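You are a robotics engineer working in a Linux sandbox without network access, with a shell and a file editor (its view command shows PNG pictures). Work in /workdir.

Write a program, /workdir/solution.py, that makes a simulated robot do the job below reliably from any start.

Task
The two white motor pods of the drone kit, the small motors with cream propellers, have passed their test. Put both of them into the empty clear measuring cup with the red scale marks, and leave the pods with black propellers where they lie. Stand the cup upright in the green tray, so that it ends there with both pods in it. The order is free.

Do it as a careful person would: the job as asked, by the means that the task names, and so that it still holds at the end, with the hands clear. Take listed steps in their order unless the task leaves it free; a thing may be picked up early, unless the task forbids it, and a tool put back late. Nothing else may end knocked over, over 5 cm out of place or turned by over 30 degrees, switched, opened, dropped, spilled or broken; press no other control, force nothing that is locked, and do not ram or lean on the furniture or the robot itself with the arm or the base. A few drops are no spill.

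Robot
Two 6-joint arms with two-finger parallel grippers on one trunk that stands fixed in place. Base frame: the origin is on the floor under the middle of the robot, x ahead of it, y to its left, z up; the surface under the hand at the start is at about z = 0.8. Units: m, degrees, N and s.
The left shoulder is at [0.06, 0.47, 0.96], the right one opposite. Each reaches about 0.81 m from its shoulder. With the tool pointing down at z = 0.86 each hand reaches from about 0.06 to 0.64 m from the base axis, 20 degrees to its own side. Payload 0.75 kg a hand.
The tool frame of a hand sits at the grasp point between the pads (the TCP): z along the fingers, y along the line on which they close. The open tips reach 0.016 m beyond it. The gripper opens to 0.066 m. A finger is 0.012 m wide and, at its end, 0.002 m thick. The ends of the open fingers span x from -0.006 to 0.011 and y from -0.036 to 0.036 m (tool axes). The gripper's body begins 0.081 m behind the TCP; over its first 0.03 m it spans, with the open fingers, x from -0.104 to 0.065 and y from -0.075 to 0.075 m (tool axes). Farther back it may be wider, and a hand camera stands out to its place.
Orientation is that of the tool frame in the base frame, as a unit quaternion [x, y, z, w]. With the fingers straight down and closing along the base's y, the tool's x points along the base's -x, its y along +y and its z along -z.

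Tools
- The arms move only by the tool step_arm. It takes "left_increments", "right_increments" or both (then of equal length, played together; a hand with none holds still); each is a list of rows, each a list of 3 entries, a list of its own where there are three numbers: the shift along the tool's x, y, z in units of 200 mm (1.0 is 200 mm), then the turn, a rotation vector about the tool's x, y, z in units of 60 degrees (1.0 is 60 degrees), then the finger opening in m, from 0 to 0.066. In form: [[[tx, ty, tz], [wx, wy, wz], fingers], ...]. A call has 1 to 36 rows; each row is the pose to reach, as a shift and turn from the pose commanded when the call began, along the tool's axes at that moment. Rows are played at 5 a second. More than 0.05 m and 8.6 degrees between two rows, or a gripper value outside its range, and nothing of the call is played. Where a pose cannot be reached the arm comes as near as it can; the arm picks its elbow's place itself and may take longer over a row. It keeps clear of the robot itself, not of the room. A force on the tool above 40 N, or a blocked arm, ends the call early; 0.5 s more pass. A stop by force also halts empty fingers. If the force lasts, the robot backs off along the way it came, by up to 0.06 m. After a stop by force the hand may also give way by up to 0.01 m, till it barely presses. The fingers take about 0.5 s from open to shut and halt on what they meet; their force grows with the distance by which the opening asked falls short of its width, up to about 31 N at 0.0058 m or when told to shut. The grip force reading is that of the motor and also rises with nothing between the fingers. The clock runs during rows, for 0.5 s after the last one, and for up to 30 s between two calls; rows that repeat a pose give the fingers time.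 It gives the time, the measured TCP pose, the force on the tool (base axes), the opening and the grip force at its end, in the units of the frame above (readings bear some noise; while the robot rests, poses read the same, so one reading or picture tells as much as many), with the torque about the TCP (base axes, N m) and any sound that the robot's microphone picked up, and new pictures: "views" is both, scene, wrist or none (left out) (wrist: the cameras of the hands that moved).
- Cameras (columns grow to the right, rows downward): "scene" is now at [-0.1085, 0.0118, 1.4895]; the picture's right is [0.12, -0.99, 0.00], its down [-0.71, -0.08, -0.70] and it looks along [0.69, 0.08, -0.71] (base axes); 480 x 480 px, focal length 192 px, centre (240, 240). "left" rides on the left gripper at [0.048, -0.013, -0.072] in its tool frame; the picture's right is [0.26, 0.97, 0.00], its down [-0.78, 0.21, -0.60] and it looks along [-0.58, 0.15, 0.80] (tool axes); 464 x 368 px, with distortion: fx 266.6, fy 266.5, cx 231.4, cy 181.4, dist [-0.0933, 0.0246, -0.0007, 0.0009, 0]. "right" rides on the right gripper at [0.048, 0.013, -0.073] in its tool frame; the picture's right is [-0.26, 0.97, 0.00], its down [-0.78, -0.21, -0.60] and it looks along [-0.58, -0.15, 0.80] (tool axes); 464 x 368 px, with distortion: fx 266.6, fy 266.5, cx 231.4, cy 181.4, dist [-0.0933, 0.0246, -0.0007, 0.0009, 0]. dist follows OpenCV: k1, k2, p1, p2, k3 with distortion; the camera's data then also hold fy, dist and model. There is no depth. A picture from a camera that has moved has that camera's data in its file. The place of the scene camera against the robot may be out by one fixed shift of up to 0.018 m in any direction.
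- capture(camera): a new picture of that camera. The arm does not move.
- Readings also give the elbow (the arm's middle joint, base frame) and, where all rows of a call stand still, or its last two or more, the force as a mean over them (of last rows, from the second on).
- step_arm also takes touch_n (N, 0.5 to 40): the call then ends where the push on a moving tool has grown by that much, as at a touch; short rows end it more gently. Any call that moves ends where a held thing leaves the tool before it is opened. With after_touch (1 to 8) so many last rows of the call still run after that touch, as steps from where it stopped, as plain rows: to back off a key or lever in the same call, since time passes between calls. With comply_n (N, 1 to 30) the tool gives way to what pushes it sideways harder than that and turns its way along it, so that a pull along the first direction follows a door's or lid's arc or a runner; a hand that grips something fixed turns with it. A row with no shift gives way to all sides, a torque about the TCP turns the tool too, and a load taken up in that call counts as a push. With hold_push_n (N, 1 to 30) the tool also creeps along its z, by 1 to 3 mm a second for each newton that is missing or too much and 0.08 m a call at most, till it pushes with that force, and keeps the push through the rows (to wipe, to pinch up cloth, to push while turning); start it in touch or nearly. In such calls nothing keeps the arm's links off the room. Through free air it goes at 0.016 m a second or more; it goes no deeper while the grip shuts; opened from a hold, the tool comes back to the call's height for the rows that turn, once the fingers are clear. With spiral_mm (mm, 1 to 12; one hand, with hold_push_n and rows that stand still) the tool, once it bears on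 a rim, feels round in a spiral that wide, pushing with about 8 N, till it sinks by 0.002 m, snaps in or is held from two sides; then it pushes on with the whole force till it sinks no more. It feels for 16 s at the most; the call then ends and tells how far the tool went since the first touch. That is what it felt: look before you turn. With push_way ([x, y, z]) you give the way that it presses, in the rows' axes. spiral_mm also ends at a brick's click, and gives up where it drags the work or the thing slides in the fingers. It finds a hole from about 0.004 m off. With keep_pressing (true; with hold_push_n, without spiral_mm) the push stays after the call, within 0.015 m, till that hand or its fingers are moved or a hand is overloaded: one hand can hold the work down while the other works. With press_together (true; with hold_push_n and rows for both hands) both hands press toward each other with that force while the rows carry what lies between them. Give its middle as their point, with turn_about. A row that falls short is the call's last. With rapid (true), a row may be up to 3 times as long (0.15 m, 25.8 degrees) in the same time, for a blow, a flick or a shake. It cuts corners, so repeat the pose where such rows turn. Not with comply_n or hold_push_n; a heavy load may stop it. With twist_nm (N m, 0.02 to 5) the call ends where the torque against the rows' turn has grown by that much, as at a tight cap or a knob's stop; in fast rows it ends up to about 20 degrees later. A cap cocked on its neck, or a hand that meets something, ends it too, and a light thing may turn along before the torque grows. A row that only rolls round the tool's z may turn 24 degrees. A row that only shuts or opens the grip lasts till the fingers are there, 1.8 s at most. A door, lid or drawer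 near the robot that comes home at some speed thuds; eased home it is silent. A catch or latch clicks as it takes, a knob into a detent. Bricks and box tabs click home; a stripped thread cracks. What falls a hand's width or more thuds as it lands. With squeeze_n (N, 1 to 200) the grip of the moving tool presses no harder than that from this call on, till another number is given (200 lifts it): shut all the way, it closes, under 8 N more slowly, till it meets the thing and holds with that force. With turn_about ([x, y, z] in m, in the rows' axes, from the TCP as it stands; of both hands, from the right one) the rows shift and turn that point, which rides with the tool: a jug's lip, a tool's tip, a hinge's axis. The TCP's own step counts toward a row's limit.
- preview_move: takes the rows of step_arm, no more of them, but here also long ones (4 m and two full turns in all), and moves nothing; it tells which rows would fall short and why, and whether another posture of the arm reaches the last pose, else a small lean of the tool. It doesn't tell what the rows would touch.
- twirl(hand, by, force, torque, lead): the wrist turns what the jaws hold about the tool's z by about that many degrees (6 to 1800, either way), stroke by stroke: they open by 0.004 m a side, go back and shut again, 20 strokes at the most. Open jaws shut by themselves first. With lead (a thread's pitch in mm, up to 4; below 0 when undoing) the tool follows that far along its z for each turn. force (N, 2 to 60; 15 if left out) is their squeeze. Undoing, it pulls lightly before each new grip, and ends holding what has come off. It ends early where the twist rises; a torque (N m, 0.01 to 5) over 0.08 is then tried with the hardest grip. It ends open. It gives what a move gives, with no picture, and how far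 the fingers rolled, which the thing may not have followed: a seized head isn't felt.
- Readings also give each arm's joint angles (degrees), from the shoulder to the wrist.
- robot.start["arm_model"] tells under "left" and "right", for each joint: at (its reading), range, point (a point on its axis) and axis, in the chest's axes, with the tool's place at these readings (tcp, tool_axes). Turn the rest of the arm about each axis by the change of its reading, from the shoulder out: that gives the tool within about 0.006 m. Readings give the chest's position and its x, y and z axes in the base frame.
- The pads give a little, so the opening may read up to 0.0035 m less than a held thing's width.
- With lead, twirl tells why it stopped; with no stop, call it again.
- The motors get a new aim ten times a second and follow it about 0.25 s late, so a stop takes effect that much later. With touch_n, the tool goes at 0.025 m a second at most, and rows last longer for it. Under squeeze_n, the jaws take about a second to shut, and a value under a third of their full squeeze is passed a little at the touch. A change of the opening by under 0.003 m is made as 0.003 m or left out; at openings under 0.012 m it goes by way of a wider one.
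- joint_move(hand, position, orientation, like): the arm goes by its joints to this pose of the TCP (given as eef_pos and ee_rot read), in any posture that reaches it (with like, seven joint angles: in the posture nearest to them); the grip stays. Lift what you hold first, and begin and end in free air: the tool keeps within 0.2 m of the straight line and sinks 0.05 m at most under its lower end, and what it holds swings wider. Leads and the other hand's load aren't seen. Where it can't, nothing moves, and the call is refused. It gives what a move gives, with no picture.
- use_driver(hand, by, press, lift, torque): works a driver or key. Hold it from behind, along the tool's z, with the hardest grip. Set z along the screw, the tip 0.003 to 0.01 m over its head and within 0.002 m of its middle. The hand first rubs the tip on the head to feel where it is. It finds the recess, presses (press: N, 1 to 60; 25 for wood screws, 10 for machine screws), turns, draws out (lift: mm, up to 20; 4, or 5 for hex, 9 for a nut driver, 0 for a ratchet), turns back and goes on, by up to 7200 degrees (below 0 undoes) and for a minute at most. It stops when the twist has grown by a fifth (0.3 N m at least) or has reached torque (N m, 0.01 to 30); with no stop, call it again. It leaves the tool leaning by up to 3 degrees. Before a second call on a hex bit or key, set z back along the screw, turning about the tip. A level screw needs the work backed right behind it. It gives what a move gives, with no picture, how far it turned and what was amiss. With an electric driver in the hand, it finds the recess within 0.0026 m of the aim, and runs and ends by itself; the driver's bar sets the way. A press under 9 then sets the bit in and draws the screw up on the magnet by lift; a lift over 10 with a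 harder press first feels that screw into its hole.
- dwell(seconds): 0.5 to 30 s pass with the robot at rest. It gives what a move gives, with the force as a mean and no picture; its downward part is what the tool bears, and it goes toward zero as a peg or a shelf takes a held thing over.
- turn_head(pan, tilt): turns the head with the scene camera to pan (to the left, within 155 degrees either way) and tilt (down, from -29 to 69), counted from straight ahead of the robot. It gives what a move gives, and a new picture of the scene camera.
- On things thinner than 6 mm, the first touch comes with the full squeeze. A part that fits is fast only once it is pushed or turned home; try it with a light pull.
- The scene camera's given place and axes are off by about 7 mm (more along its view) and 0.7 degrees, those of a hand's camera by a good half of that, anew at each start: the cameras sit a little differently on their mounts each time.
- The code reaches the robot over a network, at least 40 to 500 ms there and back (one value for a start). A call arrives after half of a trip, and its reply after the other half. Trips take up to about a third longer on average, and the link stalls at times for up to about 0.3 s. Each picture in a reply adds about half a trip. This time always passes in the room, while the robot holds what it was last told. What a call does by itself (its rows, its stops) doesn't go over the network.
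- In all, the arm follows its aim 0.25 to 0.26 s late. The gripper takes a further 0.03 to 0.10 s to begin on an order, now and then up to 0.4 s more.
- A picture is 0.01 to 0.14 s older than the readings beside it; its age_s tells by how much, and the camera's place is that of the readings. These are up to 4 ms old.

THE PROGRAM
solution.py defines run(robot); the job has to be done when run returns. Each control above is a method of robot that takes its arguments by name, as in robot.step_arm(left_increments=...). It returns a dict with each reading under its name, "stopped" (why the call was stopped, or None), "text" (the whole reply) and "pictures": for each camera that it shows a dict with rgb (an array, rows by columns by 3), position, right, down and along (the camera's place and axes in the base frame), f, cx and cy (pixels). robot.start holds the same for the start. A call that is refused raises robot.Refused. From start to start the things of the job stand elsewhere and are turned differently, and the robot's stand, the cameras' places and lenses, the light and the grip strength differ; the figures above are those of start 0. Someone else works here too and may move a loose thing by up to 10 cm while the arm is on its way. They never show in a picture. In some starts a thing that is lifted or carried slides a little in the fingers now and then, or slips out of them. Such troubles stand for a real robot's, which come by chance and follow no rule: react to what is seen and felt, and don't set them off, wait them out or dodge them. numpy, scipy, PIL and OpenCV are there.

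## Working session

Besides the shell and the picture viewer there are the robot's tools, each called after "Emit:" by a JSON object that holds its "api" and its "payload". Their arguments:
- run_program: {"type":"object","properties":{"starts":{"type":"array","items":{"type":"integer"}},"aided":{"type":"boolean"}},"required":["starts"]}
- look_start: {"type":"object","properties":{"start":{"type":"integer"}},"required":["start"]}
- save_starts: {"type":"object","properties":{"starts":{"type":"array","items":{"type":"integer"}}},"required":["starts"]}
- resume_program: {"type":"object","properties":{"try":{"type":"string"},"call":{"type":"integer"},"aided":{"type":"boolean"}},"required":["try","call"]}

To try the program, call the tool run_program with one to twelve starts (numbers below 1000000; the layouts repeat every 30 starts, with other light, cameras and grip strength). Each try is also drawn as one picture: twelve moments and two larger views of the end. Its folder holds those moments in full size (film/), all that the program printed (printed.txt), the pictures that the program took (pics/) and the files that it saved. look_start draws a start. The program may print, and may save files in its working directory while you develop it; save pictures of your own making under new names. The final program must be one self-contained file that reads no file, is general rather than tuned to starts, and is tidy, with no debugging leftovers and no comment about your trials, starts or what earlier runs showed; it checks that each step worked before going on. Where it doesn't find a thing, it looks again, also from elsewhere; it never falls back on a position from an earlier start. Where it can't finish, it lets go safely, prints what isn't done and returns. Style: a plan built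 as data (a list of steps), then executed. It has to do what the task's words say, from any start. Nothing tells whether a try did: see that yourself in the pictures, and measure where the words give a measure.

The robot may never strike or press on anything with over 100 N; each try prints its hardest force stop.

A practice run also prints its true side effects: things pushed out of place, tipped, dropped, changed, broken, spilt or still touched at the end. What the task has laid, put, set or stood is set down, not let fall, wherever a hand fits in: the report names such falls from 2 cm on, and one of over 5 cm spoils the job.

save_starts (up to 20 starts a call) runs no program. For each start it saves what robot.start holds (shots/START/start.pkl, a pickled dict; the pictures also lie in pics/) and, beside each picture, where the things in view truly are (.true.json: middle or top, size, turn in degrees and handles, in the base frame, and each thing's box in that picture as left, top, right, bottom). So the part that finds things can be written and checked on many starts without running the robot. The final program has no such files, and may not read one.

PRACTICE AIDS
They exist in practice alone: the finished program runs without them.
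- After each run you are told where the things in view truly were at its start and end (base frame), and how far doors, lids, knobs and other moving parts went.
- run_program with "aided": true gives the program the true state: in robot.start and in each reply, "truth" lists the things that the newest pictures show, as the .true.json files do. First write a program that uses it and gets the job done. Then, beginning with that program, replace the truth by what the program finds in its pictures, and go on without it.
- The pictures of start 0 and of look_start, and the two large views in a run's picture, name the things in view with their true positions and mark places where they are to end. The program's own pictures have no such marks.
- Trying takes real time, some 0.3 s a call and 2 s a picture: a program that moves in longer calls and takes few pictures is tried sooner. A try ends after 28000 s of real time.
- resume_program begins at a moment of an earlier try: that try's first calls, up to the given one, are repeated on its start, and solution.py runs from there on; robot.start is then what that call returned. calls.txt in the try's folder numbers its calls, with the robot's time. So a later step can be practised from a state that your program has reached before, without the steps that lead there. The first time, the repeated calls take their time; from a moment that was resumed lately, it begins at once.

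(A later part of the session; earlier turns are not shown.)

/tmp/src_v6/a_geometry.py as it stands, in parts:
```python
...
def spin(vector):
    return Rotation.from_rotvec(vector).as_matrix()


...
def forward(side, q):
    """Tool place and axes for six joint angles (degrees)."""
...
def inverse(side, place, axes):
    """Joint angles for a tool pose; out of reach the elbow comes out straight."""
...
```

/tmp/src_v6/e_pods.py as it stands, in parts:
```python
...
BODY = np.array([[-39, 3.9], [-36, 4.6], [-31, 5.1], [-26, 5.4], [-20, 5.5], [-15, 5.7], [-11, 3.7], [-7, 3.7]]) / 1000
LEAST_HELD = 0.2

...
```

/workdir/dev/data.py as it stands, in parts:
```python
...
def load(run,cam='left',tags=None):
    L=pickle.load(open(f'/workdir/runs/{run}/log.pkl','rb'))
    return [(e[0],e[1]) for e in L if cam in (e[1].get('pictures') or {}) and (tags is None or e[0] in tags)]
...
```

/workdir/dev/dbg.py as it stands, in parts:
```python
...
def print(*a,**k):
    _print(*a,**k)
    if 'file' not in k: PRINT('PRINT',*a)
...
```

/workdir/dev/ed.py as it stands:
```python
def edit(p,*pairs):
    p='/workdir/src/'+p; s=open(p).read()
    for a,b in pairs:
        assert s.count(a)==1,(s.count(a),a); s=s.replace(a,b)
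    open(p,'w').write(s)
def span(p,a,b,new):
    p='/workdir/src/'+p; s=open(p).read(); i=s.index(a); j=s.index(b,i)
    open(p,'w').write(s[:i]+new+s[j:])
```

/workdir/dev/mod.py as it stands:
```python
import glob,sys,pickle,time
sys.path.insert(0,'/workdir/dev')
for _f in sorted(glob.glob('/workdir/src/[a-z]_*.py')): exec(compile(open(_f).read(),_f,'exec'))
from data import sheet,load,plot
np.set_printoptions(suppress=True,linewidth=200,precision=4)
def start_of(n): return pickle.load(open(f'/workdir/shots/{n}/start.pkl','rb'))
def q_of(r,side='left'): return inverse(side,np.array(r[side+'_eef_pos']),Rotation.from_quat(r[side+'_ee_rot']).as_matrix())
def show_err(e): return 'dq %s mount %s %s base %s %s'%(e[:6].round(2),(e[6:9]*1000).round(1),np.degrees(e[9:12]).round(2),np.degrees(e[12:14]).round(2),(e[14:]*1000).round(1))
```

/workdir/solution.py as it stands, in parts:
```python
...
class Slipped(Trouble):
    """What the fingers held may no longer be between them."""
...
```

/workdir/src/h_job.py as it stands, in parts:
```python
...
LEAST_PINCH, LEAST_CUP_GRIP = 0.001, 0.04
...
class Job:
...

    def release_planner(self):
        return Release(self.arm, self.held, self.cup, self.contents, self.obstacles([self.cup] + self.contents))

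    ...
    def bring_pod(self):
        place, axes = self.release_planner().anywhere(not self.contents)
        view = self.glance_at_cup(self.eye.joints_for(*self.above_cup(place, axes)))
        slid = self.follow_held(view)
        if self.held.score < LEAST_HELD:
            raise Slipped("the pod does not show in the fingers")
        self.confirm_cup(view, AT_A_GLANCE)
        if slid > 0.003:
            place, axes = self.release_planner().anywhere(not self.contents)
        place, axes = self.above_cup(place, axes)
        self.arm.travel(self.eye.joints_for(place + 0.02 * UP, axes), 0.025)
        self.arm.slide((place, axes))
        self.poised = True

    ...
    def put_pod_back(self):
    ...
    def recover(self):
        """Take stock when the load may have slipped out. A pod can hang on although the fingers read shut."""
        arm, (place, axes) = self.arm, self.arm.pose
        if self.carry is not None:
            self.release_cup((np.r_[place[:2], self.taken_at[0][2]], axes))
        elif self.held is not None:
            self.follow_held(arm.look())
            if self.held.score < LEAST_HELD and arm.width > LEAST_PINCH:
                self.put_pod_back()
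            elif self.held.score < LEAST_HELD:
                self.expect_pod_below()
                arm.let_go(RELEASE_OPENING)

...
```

```bash
cd /workdir/dev; python - <<'EOF'
from ed import *
edit('e_pods.py',("LEAST_HELD = 0.2","LEAST_HELD = 0.1"))
edit('h_job.py',('''        if self.held.score < LEAST_HELD:
            raise Slipped("the pod does not show in the fingers")''','''        if not self.held_shows():
            raise Slipped("the pod does not show in the fingers")'''),
('''    def release_planner(self):''','''    def held_shows(self):
        """Whether the latest look found the pod in the fingers; if they read shut, it has to show twice as well."""
        return self.held.score > LEAST_HELD * (1 if self.arm.width > LEAST_PINCH else 2)

    def release_planner(self):'''),
('''            if self.held.score < LEAST_HELD and arm.width > LEAST_PINCH:
                self.put_pod_back()
            elif self.held.score < LEAST_HELD:''','''            if not self.held_shows() and arm.width > LEAST_PINCH:
                self.put_pod_back()
            elif not self.held_shows():'''))
EOF
./mk.sh dbg.py; python -c "
import ast;ast.parse(open('/workdir/solution.py').read())"
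```

```text
(no output)
```

Emit:
{"api": "run_program", "payload": {"starts": [72,73,75,76,88,70,74], "aided": true}}

```text
start 72: the program ran to its end; ended at 522 s after 225 calls; force stops 0; side effects: none; picture: runs/031_start72/film.png
truly, at the start (base frame, m): white clockwise motor pod middle [0.654, 0.069, 0.82], turned 2.0 degrees; measuring cup middle [0.248, 0.001, 0.84], turned 136.0 degrees; white clockwise motor pod middle [0.578, 0.002, 0.816], turned -63.0 degrees; green pass tray top [0.347, -0.128, 0.803], turned -59.0 degrees; pass tray middle [0.347, -0.128, 0.811], turned -59.0 degrees; torn arm card middle [0.515, 0.628, 0.801], turned -96.0 degrees; arm card middle [0.532, -0.124, 0.801], turned -88.0 degrees; zip bag middle [0.508, 0.018, 0.803], its own corners [[0.462, 0.05, 0.804], [0.458, -0.008, 0.805], [0.552, -0.014, 0.802], [0.556, 0.044, 0.805]], 100% lying open; charging lead middle [0.507, 0.02, 0.801]; USB plug middle [0.518, 0.024, 0.803], turned -124.0 degrees; reject tray middle [0.64, 0.8, 0.811], turned -90.0 degrees; remote throttle middle [0.642, 0.552, 0.836], slid to 0.0 (shut 0.0, open 0.036); propeller middle [0.586, 0.023, 0.821], turned to 0.0 degrees (shut 0.0, open 360.0); arm card middle [0.497, 0.134, 0.804], turned 177.0 degrees
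truly, at the end (base frame, m): white clockwise motor pod middle [0.347, -0.129, 0.876], turned -156.0 degrees; measuring cup middle [0.347, -0.129, 0.844], turned 136.0 degrees; white clockwise motor pod middle [0.344, -0.123, 0.865], turned -148.0 degrees; green pass tray top [0.347, -0.128, 0.803], turned -59.0 degrees; flight hub middle [0.55, 0.35, 0.809], turned -90.0 degrees; guide cover middle [0.56, 0.141, 0.803], turned to -0.0 degrees (shut 0.0, open 178.0); arm card middle [0.597, 0.142, 0.804], turned -180.0 degrees; mixing pot middle [0.7, 0.2, 0.82], turned -90.0 degrees; arm card middle [0.591, 0.131, 0.806], turned 180.0 degrees; arm card middle [0.497, 0.134, 0.804], turned 177.0 degrees; charger mode slider middle [0.602, -0.466, 0.838], slid to 0.0 (shut 0.0, open 0.032); flight cell middle [0.518, -0.446, 0.804], turned -7.0 degrees; throttle dial middle [0.6, -0.32, 0.852], turned to 0.0 degrees (shut 0.0, open 120.0); flight cell middle [0.51, -0.502, 0.804], turned 6.0 degrees; black anticlockwise motor pod middle [0.589, 0.066, 0.821], turned 87.0 degrees; track tester middle [0.77, 0.32, 0.827], turned -90.0 degrees
truly, parts that move: remote throttle slides from 0 (shut) to 36 (open) mm: 0 at the start, 0 to 0 on the way, 0 at the end; propeller turns from 0 (shut) to 360 (open) degrees: 0 at the start, -1.6 to 10.7 on the way, -1.6 at the end; throttle dial turns from 0 (shut) to 120 (open) degrees: 0 at the start, 0 to 0 on the way, 0 at the end; charger start key slides from 0 (shut) to 2 (open) mm: -0 at the start, -0 to -0 on the way, -0 at the end; thrust stand switch turns from 0 (shut) to 24 (open) degrees: 0 at the start, 0 to 0 on the way, 0 at the end; guide cover turns from 0 (shut) to 178 (open) degrees: -0 at the start, -0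 to -0 on the way, -0 at the end; hub power key slides from 0 (shut) to 2 (open) mm: -0 at the start, -0 to -0 on the way, -0 at the end; charger mode slider slides from 0 (shut) to 32 (open) mm: 0 at the start, 0 to 0 on the way, 0 at the end
Both white pods are in the cup, and the cup stands in the tray.

start 73: the program ran to its end; ended at 601 s after 276 calls; force stops 0; side effects: none; picture: runs/031_start73/film.png
truly, at the start (base frame, m): white clockwise motor pod middle [0.654, 0.119, 0.82], turned 2.0 degrees; measuring cup middle [0.232, 0.078, 0.84], turned 0.0 degrees; white clockwise motor pod middle [0.578, 0.052, 0.816], turned -63.0 degrees; green pass tray top [0.425, -0.144, 0.803], turned 121.0 degrees; pass tray middle [0.425, -0.144, 0.811], turned 121.0 degrees; arm card middle [0.497, 0.184, 0.804], turned 177.0 degrees; zip bag middle [0.508, 0.068, 0.803], its own corners [[0.462, 0.1, 0.804], [0.458, 0.042, 0.805], [0.552, 0.036, 0.802], [0.556, 0.094, 0.805]], 100% lying open; charging lead middle [0.507, 0.07, 0.801]; USB plug middle [0.518, 0.074, 0.803], turned -124.0 degrees; arm card middle [0.532, -0.075, 0.801], turned -88.0 degrees; guide cover middle [0.56, 0.19, 0.803], turned to -0.0 degrees (shut 0.0, open 178.0); build guide middle [0.56, 0.19, 0.802], turned -86.0 degrees; propeller middle [0.586, 0.073, 0.821], turned to 0.0 degrees (shut 0.0, open 360.0); black anticlockwise motor pod middle [0.589, 0.116, 0.821], turned 87.0 degrees; arm card middle [0.591, 0.181, 0.806], turned 180.0 degrees; arm card middle [0.597, 0.192, 0.804], turned -180.0 degrees
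truly, at the end (base frame, m): white clockwise motor pod middle [0.422, -0.15, 0.877], turned -165.0 degrees; measuring cup middle [0.424, -0.147, 0.844], turned -10.0 degrees; white clockwise motor pod middle [0.421, -0.145, 0.866], turned -149.0 degrees; green pass tray top [0.425, -0.144, 0.803], turned 121.0 degrees; guide cover middle [0.56, 0.19, 0.803], turned to -0.0 degrees (shut 0.0, open 178.0); flight hub middle [0.55, 0.4, 0.809], turned -90.0 degrees; arm card middle [0.597, 0.192, 0.804], turned -180.0 degrees; arm card middle [0.591, 0.181, 0.806], turned 180.0 degrees; arm card middle [0.497, 0.184, 0.804], turned 177.0 degrees; charger mode slider middle [0.602, -0.416, 0.838], slid to 0.0 (shut 0.0, open 0.032); flight cell middle [0.51, -0.452, 0.804], turned 6.0 degrees; flight cell middle [0.518, -0.396, 0.804], turned -7.0 degrees; mixing pot middle [0.7, 0.25, 0.82], turned -90.0 degrees; charger start key middle [0.603, -0.486, 0.833], slid to -0.0 (shut 0.0, open 0.002); flight cell middle [0.518, -0.508, 0.804], turned 19.0 degrees; black anticlockwise motor pod middle [0.589, 0.116, 0.821], turned 87.0 degrees
truly, parts that move: guide cover turns from 0 (shut) to 178 (open) degrees: -0 at the start, -0 to -0 on the way, -0 at the end; propeller turns from 0 (shut) to 360 (open) degrees: 0 at the start, -0.1 to 9.2 on the way, -0 at the end; throttle dial turns from 0 (shut) to 120 (open) degrees: 0 at the start, 0 to 0 on the way, 0 at the end; hub power key slides from 0 (shut) to 2 (open) mm: -0 at the start, -0 to -0 on the way, -0 at the end; charger mode slider slides from 0 (shut) to 32 (open) mm: 0 at the start, 0 to 0 on the way, 0 at the end; thrust stand switch turns from 0 (shut) to 24 (open) degrees: 0 at the start, 0 to 0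 on the way, 0 at the end; propeller turns from 0 (shut) to 360 (open) degrees: 0 at the start, 0 to 0 on the way, 0 at the end; propeller turns from 0 (shut) to 360 (open) degrees: 1.3 at the start, 1.3 to 1.3 on the way, 1.3 at the end
Trying to take hold of the cup: the cup may have been moved.
Trying to take hold of the cup: the cup may have been moved.
Trying to find the cup and see what is in it: the cup has been moved.
Both white pods are in the cup, and the cup stands in the tray.

start 75: the program ran to its end; ended at 463 s after 210 calls; force stops 0; side effects: none; picture: runs/031_start75/film.png
truly, at the start (base frame, m): white clockwise motor pod middle [0.654, 0.119, 0.82], turned 2.0 degrees; measuring cup middle [0.397, -0.015, 0.84], turned -100.0 degrees; white clockwise motor pod middle [0.578, 0.052, 0.816], turned -63.0 degrees; green pass tray top [0.356, -0.193, 0.803], turned -28.0 degrees; pass tray middle [0.356, -0.193, 0.811], turned -28.0 degrees; torn arm card middle [0.515, 0.678, 0.801], turned -96.0 degrees; arm card middle [0.532, -0.074, 0.801], turned -88.0 degrees; throttle dial middle [0.6, -0.27, 0.852], turned to 0.0 degrees (shut 0.0, open 120.0); remote throttle middle [0.642, 0.602, 0.836], slid to 0.0 (shut 0.0, open 0.036); flight cell middle [0.518, -0.396, 0.804], turned -7.0 degrees; remote power key middle [0.643, 0.548, 0.831], slid to -0.0 (shut 0.0, open 0.002); thrust stand middle [0.63, -0.23, 0.846], turned -90.0 degrees; zip bag middle [0.508, 0.068, 0.803], its own corners [[0.462, 0.1, 0.804], [0.458, 0.042, 0.805], [0.552, 0.036, 0.802], [0.556, 0.094, 0.805]], 100% lying open; charging lead middle [0.507, 0.07, 0.801]; reject tray middle [0.64, 0.85, 0.811], turned -90.0 degrees; pair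 key middle [0.643, 0.518, 0.831], slid to -0.0 (shut 0.0, open 0.002)
truly, at the end (base frame, m): white clockwise motor pod middle [0.364, -0.216, 0.876], turned -176.0 degrees; measuring cup middle [0.365, -0.214, 0.844], turned -124.0 degrees; white clockwise motor pod middle [0.359, -0.207, 0.865], turned -150.0 degrees; green pass tray top [0.356, -0.193, 0.803], turned -28.0 degrees; flight hub middle [0.55, 0.4, 0.809], turned -90.0 degrees; guide cover middle [0.56, 0.191, 0.803], turned to -0.0 degrees (shut 0.0, open 178.0); arm card middle [0.597, 0.192, 0.804], turned -180.0 degrees; arm card middle [0.591, 0.181, 0.806], turned 180.0 degrees; arm card middle [0.497, 0.184, 0.804], turned 177.0 degrees; mixing pot middle [0.7, 0.25, 0.82], turned -90.0 degrees; flight cell middle [0.51, -0.452, 0.804], turned 6.0 degrees; black anticlockwise motor pod middle [0.589, 0.116, 0.821], turned 87.0 degrees; flight cell middle [0.518, -0.396, 0.804], turned -7.0 degrees; charger mode slider middle [0.602, -0.416, 0.838], slid to 0.0 (shut 0.0, open 0.032); propeller middle [0.381, -0.232, 0.885], turned to -2.7 degrees (shut 0.0, open 360.0); flight cell middle [0.518, -0.508, 0.804], turned 19.0 degrees
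truly, parts that move: throttle dial turns from 0 (shut) to 120 (open) degrees: 0 at the start, 0 to 0 on the way, 0 at the end; remote throttle slides from 0 (shut) to 36 (open) mm: 0 at the start, 0 to 0 on the way, 0 at the end; remote power key slides from 0 (shut) to 2 (open) mm: -0 at the start, -0 to -0 on the way, -0 at the end; pair key slides from 0 (shut) to 2 (open) mm: -0 at the start, -0 to -0 on the way, -0 at the end; charger mode slider slides from 0 (shut) to 32 (open) mm: 0 at the start, 0 to 0 on the way, 0 at the end; guide cover turns from 0 (shut) to 178 (open) degrees: -0 at the start, -0 to -0 on the way, -0 at the end; propeller turns from 0 (shut) to 360 (open) degrees: 1.3 at the start, -2.7 to 10.8 on the way, -2.7 at the end; hub power key slides from 0 (shut) to 2 (open) mm: -0 at the start, -0 to -0 on the way, -0 at the end
Trying to put it into the cup as well: the fingers have closed further.
Both white pods are in the cup, and the cup stands in the tray.

start 76: the program ran to its end; ended at 584 s after 225 calls; force stops 0; side effects: none; picture: runs/031_start76/film.png
truly, at the start (base frame, m): measuring cup middle [0.307, -0.01, 0.84], turned 87.0 degrees; white clockwise motor pod middle [0.628, 0.052, 0.816], turned -63.0 degrees; green pass tray top [0.463, -0.077, 0.803], turned -174.0 degrees; pass tray middle [0.463, -0.077, 0.811], turned -174.0 degrees; arm card middle [0.582, -0.074, 0.801], turned -88.0 degrees; zip bag middle [0.558, 0.068, 0.803], its own corners [[0.512, 0.1, 0.804], [0.508, 0.042, 0.805], [0.602, 0.036, 0.802], [0.606, 0.094, 0.805]], 100% lying open; torn arm card middle [0.565, 0.678, 0.801], turned -96.0 degrees
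truly, at the end (base frame, m): white clockwise motor pod middle [0.464, -0.077, 0.874], turned -158.0 degrees; measuring cup middle [0.464, -0.077, 0.844], turned 89.0 degrees; white clockwise motor pod middle [0.457, -0.075, 0.865], turned -113.0 degrees; green pass tray top [0.463, -0.077, 0.803], turned -174.0 degrees; arm card middle [0.547, 0.184, 0.804], turned 177.0 degrees; guide cover middle [0.61, 0.191, 0.803], turned to -0.0 degrees (shut 0.0, open 178.0); flight hub middle [0.6, 0.4, 0.809], turned -90.0 degrees; arm card middle [0.641, 0.181, 0.806], turned 180.0 degrees; flight cell middle [0.56, -0.452, 0.804], turned 6.0 degrees; flight cell middle [0.568, -0.396, 0.804], turned -7.0 degrees; charger mode slider middle [0.652, -0.416, 0.838], slid to 0.0 (shut 0.0, open 0.032); flight cell middle [0.568, -0.508, 0.804], turned 19.0 degrees; mixing pot middle [0.75, 0.25, 0.82], turned -90.0 degrees; flight cell middle [0.56, -0.564, 0.804], turned 32.0 degrees; charging lead middle [0.557, 0.07, 0.801]; zip bag middle [0.558, 0.068, 0.803], its own corners [[0.512, 0.1, 0.804], [0.508, 0.042, 0.805], [0.602, 0.036, 0.804], [0.606, 0.094, 0.805]], 100% lying open
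truly, parts that move: charger mode slider slides from 0 (shut) to 32 (open) mm: 0 at the start, 0 to 0 on the way, 0 at the end; throttle dial turns from 0 (shut) to 120 (open) degrees: 0 at the start, 0 to 0 on the way, 0 at the end; thrust stand switch turns from 0 (shut) to 24 (open) degrees: 0 at the start, 0 to 0 on the way, 0 at the end; pair key slides from 0 (shut) to 2 (open) mm: -0 at the start, -0 to -0 on the way, -0 at the end; remote power key slides from 0 (shut) to 2 (open) mm: -0 at the start, -0 to -0 on the way, -0 at the end; remote throttle slides from 0 (shut) to 36 (open) mm: 0 at the start, 0 to 0 on the way, 0 at the end; guide cover turns from 0 (shut) to 178 (open) degrees: -0 at the start, -0 to -0 on the way, -0 at the end; hub power key slides from 0 (shut) to 2 (open) mm: -0 at the start, -0 to -0 on the way, -0 at the end
Trying to stand the cup in the tray: the tray may have been moved.
Both white pods are in the cup, and the cup stands in the tray.

start 88: the program ran to its end; ended at 1192 s after 451 calls; force stops 0; side effects: none; picture: runs/031_start88/film.png
truly, at the start (base frame, m): white clockwise motor pod middle [0.654, 0.069, 0.82], turned 2.0 degrees; measuring cup middle [0.418, -0.019, 0.84], turned 11.0 degrees; white clockwise motor pod middle [0.578, 0.002, 0.816], turned -63.0 degrees; green pass tray top [0.314, -0.17, 0.803], turned 178.0 degrees; pass tray middle [0.314, -0.17, 0.811], turned 178.0 degrees; arm card middle [0.497, 0.134, 0.804], turned 177.0 degrees; arm card middle [0.532, -0.124, 0.801], turned -88.0 degrees; micro plug middle [0.478, 0.006, 0.802], turned -93.0 degrees; zip bag middle [0.508, 0.018, 0.803], its own corners [[0.462, 0.05, 0.804], [0.458, -0.008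, 0.805], [0.552, -0.014, 0.802], [0.556, 0.044, 0.805]], 100% lying open; charging lead middle [0.507, 0.02, 0.801]; USB plug middle [0.518, 0.024, 0.803], turned -124.0 degrees; guide cover middle [0.56, 0.141, 0.803], turned to -0.0 degrees (shut 0.0, open 178.0); build guide middle [0.56, 0.141, 0.802], turned -86.0 degrees; throttle dial middle [0.6, -0.32, 0.852], turned to 0.0 degrees (shut 0.0, open 120.0); black anticlockwise motor pod middle [0.589, 0.066, 0.821], turned 87.0 degrees; propeller middle [0.586, 0.023, 0.821], turned to 0.0 degrees (shut 0.0, open 360.0)
truly, at the end (base frame, m): white clockwise motor pod middle [0.366, -0.167, 0.832], turned -50.0 degrees; measuring cup middle [0.317, -0.184, 0.844], turned 27.0 degrees; white clockwise motor pod middle [0.319, -0.186, 0.866], turned -25.0 degrees; green pass tray top [0.314, -0.17, 0.803], turned 178.0 degrees; flight hub middle [0.55, 0.35, 0.809], turned -90.0 degrees; guide cover middle [0.56, 0.141, 0.803], turned to -0.0 degrees (shut 0.0, open 178.0); arm card middle [0.597, 0.142, 0.804], turned -180.0 degrees; flight cell middle [0.518, -0.446, 0.804], turned -7.0 degrees; mixing pot middle [0.7, 0.2, 0.82], turned -90.0 degrees; arm card middle [0.591, 0.131, 0.806], turned 180.0 degrees; arm card middle [0.497, 0.134, 0.804], turned 177.0 degrees; charger mode slider middle [0.602, -0.466, 0.838], slid to 0.0 (shut 0.0, open 0.032); flight cell middle [0.51, -0.502, 0.804], turned 6.0 degrees; throttle dial middle [0.6, -0.32, 0.852], turned to 0.0 degrees (shut 0.0, open 120.0); charger start key middle [0.603, -0.536, 0.833], slid to -0.0 (shut 0.0, open 0.002); flight cell middle [0.518, -0.558, 0.804], turned 19.0 degrees
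truly, parts that move: guide cover turns from 0 (shut) to 178 (open) degrees: -0 at the start, -0 to -0 on the way, -0 at the end; throttle dial turns from 0 (shut) to 120 (open) degrees: 0 at the start, 0 to 0 on the way, 0 at the end; propeller turns from 0 (shut) to 360 (open) degrees: 0 at the start, 0 to 7.5 on the way, 7.5 at the end; charger start key slides from 0 (shut) to 2 (open) mm: -0 at the start, -0 to -0 on the way, -0 at the end; thrust stand switch turns from 0 (shut) to 24 (open) degrees: 0 at the start, 0 to 0 on the way, 0 at the end; hub power key slides from 0 (shut) to 2 (open) mm: -0 at the start, -0 to -0 on the way, -0 at the end; test key slides from 0 (shut) to 2 (open) mm: -0 at the start, -0 to -0 on the way, -0 at the end; charger mode slider slides from 0 (shut) to 32 (open) mm: 0 at the start, 0 to 0 on the way, 0 at the end
Trying to put it into the cup as well: the fingers have closed further.
Trying to bring it over the cup: the cup may have been moved.
Trying to pick up the other white pod: no way to reach a pod's guard.
Trying to pick up the other white pod: no way to reach a pod's guard.
Trying to pick up the other white pod: no way to reach a pod's guard.
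Trying to pick up the other white pod: no way to reach a pod's guard.
Trying to pick up the other white pod: no way to reach a pod's guard.
Trying to pick up the other white pod: no way to reach a pod's guard.
Trying to pick up the other white pod: no way to reach a pod's guard.
Trying to pick up the other white pod: no way to reach a pod's guard.
Trying to pick up the other white pod: no way to reach a pod's guard.
Trying to pick up the other white pod: no way to reach a pod's guard.
Trying to pick up the other white pod: no way to reach a pod's guard.
Not done: could not pick up the other white pod, nor do the steps after that.

start 70: the program ran to its end; ended at 508 s after 222 calls; force stops 0; side effects: none; picture: runs/031_start70/film.png
truly, at the start (base frame, m): white clockwise motor pod middle [0.654, 0.069, 0.82], turned 2.0 degrees; measuring cup middle [0.414, 0.01, 0.84], turned -49.0 degrees; white clockwise motor pod middle [0.578, 0.002, 0.816], turned -63.0 degrees; green pass tray top [0.267, -0.1, 0.803], turned 13.0 degrees; pass tray middle [0.267, -0.1, 0.811], turned 13.0 degrees; arm card middle [0.497, 0.134, 0.804], turned 177.0 degrees; micro plug middle [0.478, 0.006, 0.802], turned -93.0 degrees; zip bag middle [0.508, 0.018, 0.803], its own corners [[0.462, 0.05, 0.804], [0.458, -0.008, 0.805], [0.552, -0.014, 0.802], [0.556, 0.044, 0.805]], 100% lying open; charging lead middle [0.507, 0.02, 0.801]; USB plug middle [0.518, 0.024, 0.803], turned -124.0 degrees; guide cover middle [0.56, 0.14, 0.803], turned to -0.0 degrees (shut 0.0, open 178.0); build guide middle [0.56, 0.14, 0.802], turned -86.0 degrees; arm card middle [0.532, -0.125, 0.801], turned -88.0 degrees; propeller middle [0.586, 0.023, 0.821],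 turned to 0.0 degrees (shut 0.0, open 360.0); black anticlockwise motor pod middle [0.589, 0.066, 0.821], turned 87.0 degrees; arm card middle [0.591, 0.131, 0.806], turned 180.0 degrees
truly, at the end (base frame, m): white clockwise motor pod middle [0.265, -0.104, 0.876], turned 175.0 degrees; measuring cup middle [0.266, -0.102, 0.844], turned -48.0 degrees; white clockwise motor pod middle [0.265, -0.095, 0.866], turned -172.0 degrees; flight hub middle [0.55, 0.35, 0.809], turned -90.0 degrees; guide cover middle [0.56, 0.14, 0.803], turned to -0.0 degrees (shut 0.0, open 178.0); arm card middle [0.597, 0.142, 0.804], turned -180.0 degrees; arm card middle [0.497, 0.134, 0.804], turned 177.0 degrees; arm card middle [0.591, 0.131, 0.806], turned 180.0 degrees; mixing pot middle [0.7, 0.2, 0.82], turned -90.0 degrees; charger mode slider middle [0.602, -0.466, 0.838], slid to 0.0 (shut 0.0, open 0.032); throttle dial middle [0.6, -0.32, 0.852], turned to 0.0 degrees (shut 0.0, open 120.0); flight cell middle [0.518, -0.446, 0.804], turned -7.0 degrees; flight cell middle [0.51, -0.502, 0.804], turned 6.0 degrees; charger start key middle [0.603, -0.536, 0.833], slid to -0.0 (shut 0.0, open 0.002); track tester middle [0.77, 0.32, 0.827], turned -90.0 degrees; flight cell middle [0.518, -0.558, 0.804], turned 19.0 degrees
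truly, parts that move: guide cover turns from 0 (shut) to 178 (open) degrees: -0 at the start, -0 to -0 on the way, -0 at the end; propeller turns from 0 (shut) to 360 (open) degrees: 0 at the start, -0.2 to 6.4 on the way, 1.3 at the end; throttle dial turns from 0 (shut) to 120 (open) degrees: 0 at the start, 0 to 0 on the way, 0 at the end; hub power key slides from 0 (shut) to 2 (open) mm: -0 at the start, -0 to -0 on the way, -0 at the end; test key slides from 0 (shut) to 2 (open) mm: -0 at the start, -0 to -0 on the way, -0 at the end; charger mode slider slides from 0 (shut) to 32 (open) mm: 0 at the start, 0 to 0 on the way, 0 at the end; thrust stand switch turns from 0 (shut) to 24 (open) degrees: 0 at the start, 0 to 0 on the way, 0 at the end; propeller turns from 0 (shut) to 360 (open) degrees: 0 at the start, -0.2 to 0 on the way, -0.2 at the end
Both white pods are in the cup, and the cup stands in the tray.

start 74: the program ran to its end; ended at 401 s after 188 calls; force stops 0; side effects: none; picture: runs/031_start74/film.png
truly, at the start (base frame, m): white clockwise motor pod middle [0.704, 0.169, 0.82], turned 2.0 degrees; measuring cup middle [0.443, 0.131, 0.84], turned -124.0 degrees; white clockwise motor pod middle [0.628, 0.102, 0.816], turned -63.0 degrees; green pass tray top [0.306, 0.015, 0.803], turned -145.0 degrees; pass tray middle [0.306, 0.015, 0.811], turned -145.0 degrees; micro plug middle [0.528, 0.106, 0.802], turned -93.0 degrees; arm card middle [0.582, -0.025, 0.801], turned -88.0 degrees; zip bag middle [0.558, 0.118, 0.803], its own corners [[0.512, 0.15, 0.804], [0.508, 0.092, 0.805], [0.602, 0.086, 0.802], [0.606, 0.144, 0.805]], 100% lying open; charging lead middle [0.557, 0.12, 0.801]; arm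 card middle [0.547, 0.234, 0.804], turned 177.0 degrees; USB plug middle [0.568, 0.124, 0.803], turned -124.0 degrees
truly, at the end (base frame, m): white clockwise motor pod middle [0.308, 0.015, 0.874], turned -104.0 degrees; measuring cup middle [0.307, 0.015, 0.844], turned -124.0 degrees; white clockwise motor pod middle [0.301, 0.013, 0.865], turned -69.0 degrees; green pass tray top [0.306, 0.015, 0.803], turned -145.0 degrees; arm card middle [0.547, 0.234, 0.804], turned 177.0 degrees; guide cover middle [0.61, 0.24, 0.803], turned to -0.0 degrees (shut 0.0, open 178.0); arm card middle [0.641, 0.231, 0.806], turned 180.0 degrees; arm card middle [0.647, 0.242, 0.804], turned -180.0 degrees; charger start key middle [0.653, -0.436, 0.833], slid to -0.0 (shut 0.0, open 0.002); charger mode slider middle [0.652, -0.366, 0.838], slid to 0.0 (shut 0.0, open 0.032); black anticlockwise motor pod middle [0.639, 0.166, 0.821], turned 87.0 degrees; flight cell middle [0.56, -0.402, 0.804], turned 6.0 degrees; flight cell middle [0.568, -0.458, 0.804], turned 19.0 degrees; zip bag middle [0.558, 0.118, 0.803], its own corners [[0.512, 0.15, 0.804], [0.508, 0.092, 0.805], [0.602, 0.086, 0.804], [0.606, 0.144, 0.805]], 100% lying open; charging lead middle [0.557, 0.12, 0.802]; flight cell middle [0.56, -0.514, 0.804], turned 32.0 degrees
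truly, parts that move: charger mode slider slides from 0 (shut) to 32 (open) mm: 0 at the start, 0 to 0 on the way, 0 at the end; throttle dial turns from 0 (shut) to 120 (open) degrees: 0 at the start, 0 to 0 on the way, 0 at the end; guide cover turns from 0 (shut) to 178 (open) degrees: -0 at the start, -0 to -0 on the way, -0 at the end; propeller turns from 0 (shut) to 360 (open) degrees: 1.3 at the start, 1.3 to 1.3 on the way, 1.3 at the end; propeller turns from 0 (shut) to 360 (open) degrees: 0 at the start, -0.1 to 0 on the way, -0.1 at the end; hub power key slides from 0 (shut) to 2 (open) mm: -0 at the start, -0 to -0 on the way, -0 at the end; propeller turns from 0 (shut) to 360 (open) degrees: 1.3 at the start, -0.1 to 18.8 on the way, 0.2 at the end; charger start key slides from 0 (shut) to 2 (open) mm: -0 at the start, -0 to -0 on the way, -0 at the end
Both white pods are in the cup, and the cup stands in the tray.
```

```bash
cd /workdir/dev; cat > seg.sh <<'EOF'
#!/bin/sh
# seg.sh RUN from to
cat ../runs/$1/out.txt | awk -v a=$2 -v b=$3 '{if($1+0>0)n=$1} n>=a && n<=b' | sed -E -e 's/ was <[^>]*>//' -e 's/ s 0.00//' -e 's/ com \[[^]]*\]//' -e 's/  +/ /g' | cut -c1-190
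EOF
cat > calls.py <<'EOF'
import pickle,sys,numpy as np
L=pickle.load(open(f'/workdir/runs/{sys.argv[1]}/log.pkl','rb')); a,b=map(int,sys.argv[2:4])
for i,(n,r,k) in enumerate(L):
    if a<=i+1<=b:
        T=r.get('truth',[]); c=next((t['centre'] for t in T if t['name']=='measuring cup'),[0,0,0])
        print(i+1,n[:4],r.get('t',''),r.get('left_eef_pos',''),r.get('left_grip_width',''),r.get('left_finger_force',''),r.get('left_ft_force',''),len(k.get('left_increments',[])),c,[((np.array(t['centre'])-c+[0,0,.04])*1000).round().astype(int).tolist() for t in T if 'white clock' in t['name']],(r.get('stopped') or '')[:50])
EOF
chmod +x seg.sh; grep -n "closed further" -B0 ../runs/031_start{75,88}/out.txt; n=$(grep -B3 "closed further" ../runs/031_start88/out.txt | grep -oE "^(STOPPED )?[0-9]+" | tail -1 | tr -dc 0-9); echo $n; ./seg.sh 031_start88 $((n-22)) $((n+40)); python calls.py 031_start88 $((n-10)) $((n+4))
```

```text
../runs/031_start75/out.txt:77:PRINT Trying to put it into the cup as well: the fingers have closed further.
--
../runs/031_start88/out.txt:77:PRINT Trying to put it into the cup as well: the fingers have closed further.
179
162 t424 shut 0.0021
 TRUE cup [0.313, -0.17, 0.844] 0 [[341.0, 239.0, 17.0], [-5.0, 4.0, 61.0]]
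165 t430 held <W hub [0.6396 0.0942 0.9137] z [-0.04 1. -0.05] b 52> 0.5058 0.0021
 hub err(tool) [-1.2 -3.1 1. ] axis err [ 0.3 0. -0.2] q [ 40. 51. 38. -25. 58. 53.]
165 t430 STEP bring that one over the cup
168 t441 held <W hub [ 0.3067 -0.0333 0.9408] z [ 0.38 -0.91 0.19] b 52> 0.3355 0.0021
 hub err(tool) [ 2.8 -2. 0.8] axis err [ 0.6 0. -0.3] q [ 58. 38. 50. 17. 85. -98.]
168 t441 confirm 0.7481 2
170 t447 STEP put it into the cup as well
171 t447 held <W hub [ 0.3291 -0.1808 0.9331] z [ 0.16 -0.46 0.87] b 52 mid [ 5. 4. 120.] up [ 0.42 -0.25 0.87]> 0.3812 0.0021
 hub err(tool) [ 0.9 -3.1 0.1] axis err [0.1 0. 0. ] q [ 50. 66. 25. 70. 73. -150.]
171 t447 confirm 0.8937 1
179 t462 held <W hub [ 0.3285 -0.1816 0.9042] z [ 0.16 -0.46 0.88] b 52 mid [ 4. 4. 91.] up [ 0.41 -0.26 0.88]> 0.3358 0.0021
 hub err(tool) [ 0.7 -3.2 0.5] axis err [0.5 0. 0.1] q [ 50. 68. 26. 71. 72. -153.]
179 t462 confirm 0.9306 1
 ## moved 181 measuring cup [0.313, -0.17, 0.844] [0.322, -0.183, 0.844] 0
PRINT Trying to put it into the cup as well: the fingers have closed further.
182 t467 held <W hub [ 0.3287 -0.1808 0.8862] z [ 0.17 -0.47 0.87] b 52 mid [ 4. 4. 74.] up [ 0.42 -0.26 0.87]> 0.007354 0
 hub err(tool) [-32.1 -5.3 -2.1] axis err [ 2.7 1.4 56.2] q [ 50. 70. 27. 72. 72. -154.]
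183 t470 STEP find the cup and see what is in it
195 t498 cup [ 0.3162 -0.1824 0.803 ] 0.3713 lately [ 0.3158 -0.1815 0.803 ] 0.3195
195 t498 cup by pods [ 0.3162 -0.1824 0.803 ] 0.3725 
 <W hub [ 0.3076 -0.1775 0.8871] z [-0.9 0.43 -0.03] b -24 s 0.51 mid [ 8. -29. 91.] up [ 0.42 0.91 -0.03]>
195 t498 contents 
 <W hub [ 0.3075 -0.1775 0.8871] z [-0.9 0.42 -0.03] b -24 s 0.51 mid [ 2. -15. 91.] up [ 0.42 0.91 -0.03]>
 TRUE cup [0.32, -0.183, 0.844] 0 [[53.0, 16.0, 29.0], [2.0, -16.0, 89.0]]
203 t529 contents 
 <W hub [ 0.3075 -0.1774 0.8871] z [-0.91 0.42 -0.04] b -24 s 0.45 mid [ 2. -15. 91.] up [ 0.42 0.91 -0.04]>
 TRUE cup [0.32, -0.183, 0.844] 0 [[53.0, 16.0, 29.0], [2.0, -16.0, 89.0]]
212 t558 contents 
 <W hub [ 0.3075 -0.1775 0.8871] z [-0.91 0.42 -0.04] b -24 s 0.43 mid [ 2. -15. 91.] up [ 0.41 0.91 -0.04]>
 TRUE cup [0.32, -0.183, 0.844] 0 [[53.0, 16.0, 29.0], [2.0, -16.0, 89.0]]
212 t558 STEP find the green tray
169 step 445.4 [0.3407, -0.15, 0.9717] 0.0021 33.2 [14.0, -15.5, 0.8] 16 [0.313, -0.17, 0.844] [[5, 6, 134], [-5, 4, 61]] 
170 step 447.1 [0.3403, -0.1486, 0.9563] 0.0021 32.9 [8.2, -10.2, 3.0] 4 [0.313, -0.17, 0.844] [[4, 7, 119], [-5, 4, 61]] 
171 capt      0 [0.313, -0.17, 0.844] [[4, 7, 119], [-5, 4, 61]] 
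172 step 449.7 [0.3433, -0.152, 0.9688] 0.0021 32.6 [-15.1, 18.1, 0.8] 4 [0.313, -0.17, 0.844] [[7, 4, 130], [-5, 4, 61]] 
173 step 451.5 [0.3387, -0.1493, 0.9401] 0.0021 33.2 [9.6, -11.0, -1.6] 4 [0.313, -0.17, 0.844] [[1, 8, 103], [-5, 4, 61]] 
174 step 453.6 [0.3393, -0.1503, 0.9656] 0.0021 33.0 [20.9, -24.7, -2.7] 6 [0.313, -0.17, 0.844] [[3, 5, 128], [-5, 4, 61]] 
175 step 455.4 [0.3424, -0.1518, 0.9706] 0.0021 32.8 [-16.0, 16.2, 1.0] 4 [0.313, -0.17, 0.844] [[5, 4, 133], [-5, 4, 61]] 
176 step 457.1 [0.34, -0.1511, 0.9641] 0.0021 33.1 [-8.4, 9.3, -3.7] 4 [0.313, -0.17, 0.844] [[3, 5, 127], [-5, 4, 61]] 
177 step 459.6 [0.3391, -0.1508, 0.9455] 0.0021 33.2 [-19.9, 22.9, 1.7] 8 [0.313, -0.17, 0.844] [[3, 5, 108], [-5, 4, 61]] 
178 step 462.1 [0.34, -0.1496, 0.9269] 0.0021 33.1 [3.7, -4.9, 4.1] 8 [0.313, -0.17, 0.844] [[3, 6, 90], [-5, 4, 61]] 
179 capt      0 [0.313, -0.17, 0.844] [[3, 6, 90], [-5, 4, 61]] 
180 step 465.6 [0.3419, -0.1502, 0.9112] 0.0021 33.4 [-5.2, 5.7, 3.3] 9 [0.313, -0.17, 0.844] [[5, 5, 74], [-5, 4, 61]] 
181 step 467.3 [0.3404, -0.1491, 0.9092] 0.0 29.3 [-21.9, 24.9, 3.2] 4 [0.322, -0.183, 0.844] [[0, 1, 112], [4, -14, 98]] 
182 capt      0 [0.322, -0.183, 0.844] [[0, 1, 112], [4, -14, 98]] 
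183 step 470.1 [0.3391, -0.1481, 0.903] 0.0101 0.0 [-0.1, 0.3, 0.2] 5 [0.322, -0.183, 0.844] [[1, 0, 88], [1, -16, 89]] 
```

```bash
cd /workdir/dev; n=$(grep -B3 "closed further" ../runs/031_start75/out.txt | grep -oE "^(STOPPED )?[0-9]+" | tail -1 | tr -dc 0-9); echo $n; ./seg.sh 031_start75 $((n-14)) $((n+6)); python calls.py 031_start75 $((n-12)) $((n+4)); for d in ../runs/029* ../runs/03*; do echo -n "${d#../runs/} "; grep -A2 " release " $d/out.txt | grep -oE "q \[.*\]" | tr '\n' ' ' | sed 's/  */ /g;s/\.//g'; echo; done
```

```text
183
169 t366 held <W hub [0.6336 0.1244 0.9091] z [ 0. 0.99 -0.1 ] b 56> 0.5215 0.0026
 hub err(tool) [ 4.4 2.9 -4. ] axis err [-0.5 0. -0.4] q [ 37. 42. 57. -31. 46. 55.]
169 t366 STEP bring that one over the cup
172 t376 held <W hub [ 0.3106 -0.0618 0.942 ] z [ 0.48 -0.85 0.21] b 56> 0.4726 0.0026
 hub err(tool) [-0.6 -3. 0.4] axis err [ 0.4 0. -0.6] q [ 61. 39. 48. 9. 78. -89.]
172 t376 confirm 0.672 2
174 t382 STEP put it into the cup as well
175 t382 held <W hub [ 0.3518 -0.2129 0.9464] z [ 0.04 -0.45 0.89] b 56 mid [ -2. 4. 131.] up [ 0.26 -0.36 0.89]> 0.285 0.0026
 hub err(tool) [ 0.7 -4. -1. ] axis err [ 0.2 -0. -0. ] q [ 53. 71. 11. 58. 64. -145.]
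175 t382 confirm 1 1
183 t394 held <W hub [ 0.3552 -0.2162 0.909 ] z [ 0.04 -0.45 0.89] b 56 mid [ 1. 0. 93.] up [ 0.26 -0.37 0.89]> 0.2164 0.0026
 hub err(tool) [ 0.8 -4.2 -2.4] axis err [ 0.9 -0. 0.2] q [ 53. 70. 21. 62. 60. -154.]
183 t394 confirm 0.9141 1
 ## moved 184 measuring cup [0.359, -0.195, 0.844] [0.365, -0.214, 0.844] 0
PRINT Trying to put it into the cup as well: the fingers have closed further.
185 t397 held <W hub [ 0.3535 -0.2157 0.8853] z [ 0.02 -0.35 0.94] b 56 mid [-1. -1. 68.] up [ 0.19 -0.3 0.94]> 0.1979 0.0005
 hub err(tool) [-11.5 -13.5 -17.2] axis err [-7.9 -0.4 -0.3] q [ 53. 70. 24. 62. 59. -157.]
186 t399 STEP find the cup and see what is in it
171 step 375.9 [0.3161, -0.0601, 0.9828] 0.0026 24.9 [-5.2, 10.3, -1.1] 15 [0.359, -0.193, 0.844] [[-55, 150, 141], [-5, 5, 61]] 
172 capt      0 [0.359, -0.193, 0.844] [[-55, 150, 141], [-5, 5, 61]] 
173 step 380.0 [0.3627, -0.1756, 0.9686] 0.0026 25.1 [-3.4, 5.0, 3.9] 16 [0.359, -0.193, 0.844] [[-6, 10, 137], [-5, 5, 61]] 
174 step 381.6 [0.3644, -0.1781, 0.9602] 0.0026 25.1 [-0.1, 0.8, 4.0] 5 [0.359, -0.193, 0.844] [[-4, 8, 129], [-5, 5, 61]] 
175 capt      0 [0.359, -0.193, 0.844] [[-4, 8, 129], [-5, 5, 61]] 
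176 step 383.4 [0.3653, -0.1777, 0.9387] 0.0026 25.2 [10.6, -12.0, 3.6] 4 [0.359, -0.193, 0.844] [[-3, 7, 109], [-4, 4, 60]] 
177 step 385.3 [0.3656, -0.1775, 0.9573] 0.0026 24.8 [2.9, -3.6, -8.1] 6 [0.359, -0.193, 0.844] [[-3, 8, 126], [-4, 4, 61]] 
178 step 386.9 [0.3634, -0.1766, 0.9445] 0.0026 25.0 [2.1, -1.7, 3.7] 5 [0.359, -0.193, 0.844] [[-5, 9, 114], [-4, 4, 61]] 
179 step 388.8 [0.3631, -0.1774, 0.9532] 0.0026 25.6 [2.0, -3.2, -7.4] 6 [0.359, -0.194, 0.844] [[-5, 9, 122], [-5, 6, 61]] 
180 step 390.2 [0.3629, -0.1769, 0.9453] 0.0026 25.1 [-8.5, 10.9, 1.8] 4 [0.359, -0.194, 0.844] [[-4, 9, 115], [-5, 6, 61]] 
181 step 392.1 [0.3659, -0.1781, 0.939] 0.0026 24.8 [5.2, -5.9, 5.6] 6 [0.359, -0.194, 0.844] [[-2, 9, 108], [-4, 5, 60]] 
182 step 394.4 [0.3662, -0.18, 0.9216] 0.0026 25.3 [-3.8, 6.1, 5.9] 8 [0.359, -0.195, 0.844] [[0, 6, 92], [-5, 6, 60]] 
183 capt      0 [0.359, -0.195, 0.844] [[0, 6, 92], [-5, 6, 60]] 
184 step 397.1 [0.3623, -0.1776, 0.8944] 0.0005 25.2 [-15.5, 18.9, 1.6] 9 [0.365, -0.214, 0.844] [[-10, 8, 105], [-6, 7, 61]] 
185 capt      0 [0.365, -0.214, 0.844] [[-10, 8, 105], [-6, 7, 61]] 
186 step 399.4 [0.3627, -0.1775, 0.8945] 0.0104 0.0 [-13.3, 17.5, 3.2] 5 [0.365, -0.214, 0.844] [[-10, 4, 79], [-6, 7, 61]] 
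187 step 401.4 [0.3633, -0.1768, 0.9282] 0.0104 0.1 [-9.8, 12.0, 0.9] 7 [0.365, -0.214, 0.844] [[-1, -2, 72], [-6, 7, 61]] 
029_start11 q [ 71 52 68 -135 28 58] q [ 71 52 67 -133 29 80] 
029_start33 q [ 75 52 71 -103 53 33] q [ 41 69 27 70 75 -156] 
029_start39 q [ 81 54 66 -101 57 23] q [ 56 44 85 127 41 143] 
029_start4 q [ 84 54 65 -105 48 33] q [ 58 48 63 69 41 -153] 
029_start55 q [ 77 46 82 -135 32 55] q [ 76 47 79 -131 34 69] 
029_start56 q [ 44 34 105 112 56 132] q [ 40 50 68 83 81 156] 
029_start8 q [ 85 49 73 -76 80 29] q [ 41 40 92 100 71 153] 
030_start0 q [ 50 40 97 127 55 119] q [ 45 55 61 90 75 156] 
030_start1 
030_start18 q [ 53 35 107 118 55 121] q [ 50 39 93 99 61 148] 
030_start2 q [ 61 36 106 130 51 108] q [ 56 41 84 93 46 144] 
030_start3 q [ 87 32 113 -56 101 60] q [ 92 22 130 -69 92 91] q [ 9 24 126 62 95 144] 
030_start4 q [ 78 45 81 -137 30 60] 
030_start5 q [ 44 30 115 104 64 123] q [ 43 58 54 68 102 157] 
031_start70 q [ 53 38 102 118 60 125] q [ 48 45 82 94 68 152] 
031_start72 q [ 55 40 94 129 41 127] q [ 50 46 80 109 51 141] 
031_start73 q [ 52 46 81 131 34 128] q [ 44 58 54 93 55 154] 
031_start74 q [ 85 47 79 -72 88 36] q [ 67 17 129 -140 41 88] 
031_start75 q [ 76 51 73 -130 30 50] 
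031_start76 q [ 61 43 91 -143 38 67] q [ 35 66 31 70 73 -155] 
031_start88 q [ 78 44 86 -136 34 63] q [ 60 47 77 130 28 -60] 
```

```bash
cd /workdir/dev; cat > aims.py <<'EOF'
from mod import *
def aims(run):
    L=pickle.load(open(f'../runs/{run}/log.pkl','rb')); cmd=None; out=[]
    for i,(n,r,k) in enumerate(L):
        if n=='joint_move' and k['hand']=='left': cmd=(np.array(k['position']),Rotation.from_quat(k['orientation']).as_matrix()); out.append((i+1,inverse('left',*cmd)[None],q_of(r),r))
        if n=='step_arm' and 'left_increments' in k:
            P=[(cmd[0]+cmd[1]@np.array(x[0])*.2,cmd[1]@spin(np.radians(np.array(x[1])*60))) for x in k['left_increments']]
            out.append((i+1,np.array([inverse('left',*p) for p in P]),q_of(r),r)); cmd=P[-1]
            if r.get('stopped'): cmd=forward('left',q_of(r))
    return out
if __name__=='__main__':
    print([j['range'] for j in start_of(0)['arm_model']['left']['joints']] if 'joints' in start_of(0)['arm_model']['left'] else start_of(0)['arm_model']['left']['range'])
    a,b=map(int,sys.argv[2:4]); t=0
    for n,A,q,r in aims(sys.argv[1]):
        if a<=n<=b: print(n,len(A),'dt %.1f'%(r['t']-t),'first',A[0][1:3].round(1),'aim',A[-1].round(1),'q-aim',(q-A[-1]).round(2),'z',r['left_eef_pos'][2])
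        t=r['t']
EOF
python aims.py 031_start88 166 181; python aims.py 031_start75 171 184
```

```text
[[-175.0, 175.0], [-104.0, 70.0], [0.0, 0.0], [2.0, 178.0], [-175.0, 175.0], [-105.0, 126.0], [-175.0, 175.0]]
166 22 dt 6.4 first [47.8 38.4] aim [ 50.8  32.7  45.2  -0.4  73.1 -35.3] q-aim [-0.26  2.23  1.26 -0.21 -0.85  0.37] z 1.038
167 17 dt 4.4 first [32.6 45.5] aim [ 58.6  37.   50.   17.3  84.2 -98.2] q-aim [-0.12  0.75 -0.24 -0.33  0.35  0.49] z 0.9846
169 16 dt 4.8 first [37.  49.3] aim [  50.2   64.7   21.1   69.9   73.6 -147.1] q-aim [ 0.2   0.63  2.6  -0.19 -0.43 -1.07] z 0.9717
170 4 dt 1.7 first [64.7 23.8] aim [  50.1   64.7   25.9   70.9   72.8 -150.1] q-aim [ 0.14  1.52 -1.13 -0.7   0.48  0.52] z 0.9563
172 4 dt 2.6 first [65.5 23. ] aim [  50.5   66.9   19.2   69.2   73.7 -147.1] q-aim [-0.1   0.7   0.15 -0.57 -0.15  0.1 ] z 0.9688
173 4 dt 1.8 first [66.9 20.2] aim [  50.5   66.9   21.7   70.2   74.1 -147.5] q-aim [-0.08  1.98  0.3  -0.56  0.01  0.07] z 0.9401
174 6 dt 2.1 first [65.9 21.5] aim [  50.5   64.5   20.4   70.2   73.7 -147.2] q-aim [-0.06  1.17  3.78  0.17 -0.62 -1.82] z 0.9656
175 4 dt 1.8 first [65.  22.5] aim [  50.2   66.9   19.2   70.    74.1 -146.2] q-aim [ 0.09  1.19 -0.49 -0.27 -0.07  0.33] z 0.9706
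176 4 dt 1.7 first [65.5 18.6] aim [  50.4   65.    20.8   69.9   74.1 -147.3] q-aim [-0.01  2.02  0.85 -0.2  -0.5  -0.1 ] z 0.9641
177 8 dt 2.5 first [65.9 21.1] aim [  50.3   66.8   23.8   71.1   73.2 -150.8] q-aim [ 0.16  0.83  0.27 -0.47 -0.14 -0.02] z 0.9455
178 8 dt 2.5 first [66.7 23.8] aim [  50.2   67.9   25.6   71.8   72.1 -153.3] q-aim [ 0.06  0.53  0.32 -0.32  0.32 -0.14] z 0.9269
180 9 dt 3.5 first [67.8 25.6] aim [  50.2   69.    26.2   72.    71.3 -154.5] q-aim [ 0.06  0.52  0.37 -0.57  0.14 -0.03] z 0.9112
181 4 dt 1.7 first [68.9 26.2] aim [  50.4   69.    26.2   72.2   71.9 -154.6] q-aim [-0.1   0.67  0.4  -0.56  0.02  0.28] z 0.9092
[[-175.0, 175.0], [-104.0, 70.0], [0.0, 0.0], [2.0, 178.0], [-175.0, 175.0], [-105.0, 126.0], [-175.0, 175.0]]
171 15 dt 3.7 first [32.4 50.5] aim [ 61.3  38.6  47.6   9.3  77.8 -89. ] q-aim [-0.14  0.39  0.27 -0.11 -0.18  0.19] z 0.9828
173 16 dt 4.1 first [38.6 47.4] aim [  52.6   68.8   11.3   56.9   64.5 -143.6] q-aim [ 0.11  0.02  1.82 -0.4   0.16 -0.41] z 0.9686
174 5 dt 1.6 first [68.8 11.5] aim [  52.5   69.8   12.6   58.4   63.3 -146. ] q-aim [ 0.09  1.08 -1.33 -0.73  0.93  0.75] z 0.9602
176 4 dt 1.8 first [71.  11.4] aim [  52.5   71.4   11.7   58.1   63.6 -145.5] q-aim [-0.04 -2.    6.44  1.95 -1.86 -3.25] z 0.9387
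177 6 dt 1.9 first [69.6 16.8] aim [  52.7   67.1   12.3   58.3   63.5 -146.5] q-aim [-0.26  4.03 -1.05 -0.38  0.69  0.35] z 0.9573
178 5 dt 1.6 first [68.9 12. ] aim [  52.8   71.2   11.4   57.9   64.1 -146.2] q-aim [-0.22 -1.59  4.69  0.51 -0.96 -2.32] z 0.9445
179 6 dt 1.9 first [69.8 15. ] aim [  52.8   67.5   12.    57.8   63.8 -145.7] q-aim [-0.07  0.12  6.68  0.93 -1.77 -2.98] z 0.9532
180 4 dt 1.4 first [67.8 17. ] aim [  52.5   70.1   12.6   58.4   63.1 -146.3] q-aim [ 0.23 -2.57  7.63  0.68 -1.46 -3.04] z 0.9453
181 6 dt 1.9 first [67.7 18.5] aim [  52.4   71.9   12.6   58.7   62.7 -148.6] q-aim [ 0.12 -2.71  6.01  1.43 -1.29 -2.44] z 0.939
182 8 dt 2.3 first [69.4 16.9] aim [  52.8   73.6   12.6   59.5   61.9 -150.3] q-aim [-0.17 -3.8   8.22  2.12 -2.33 -4.02] z 0.9216
184 9 dt 2.7 first [70.  19.1] aim [  52.8   74.6   12.6   59.9   62.  -151.3] q-aim [-0.04 -4.27 11.55  2.57 -3.1  -5.81] z 0.8944
```

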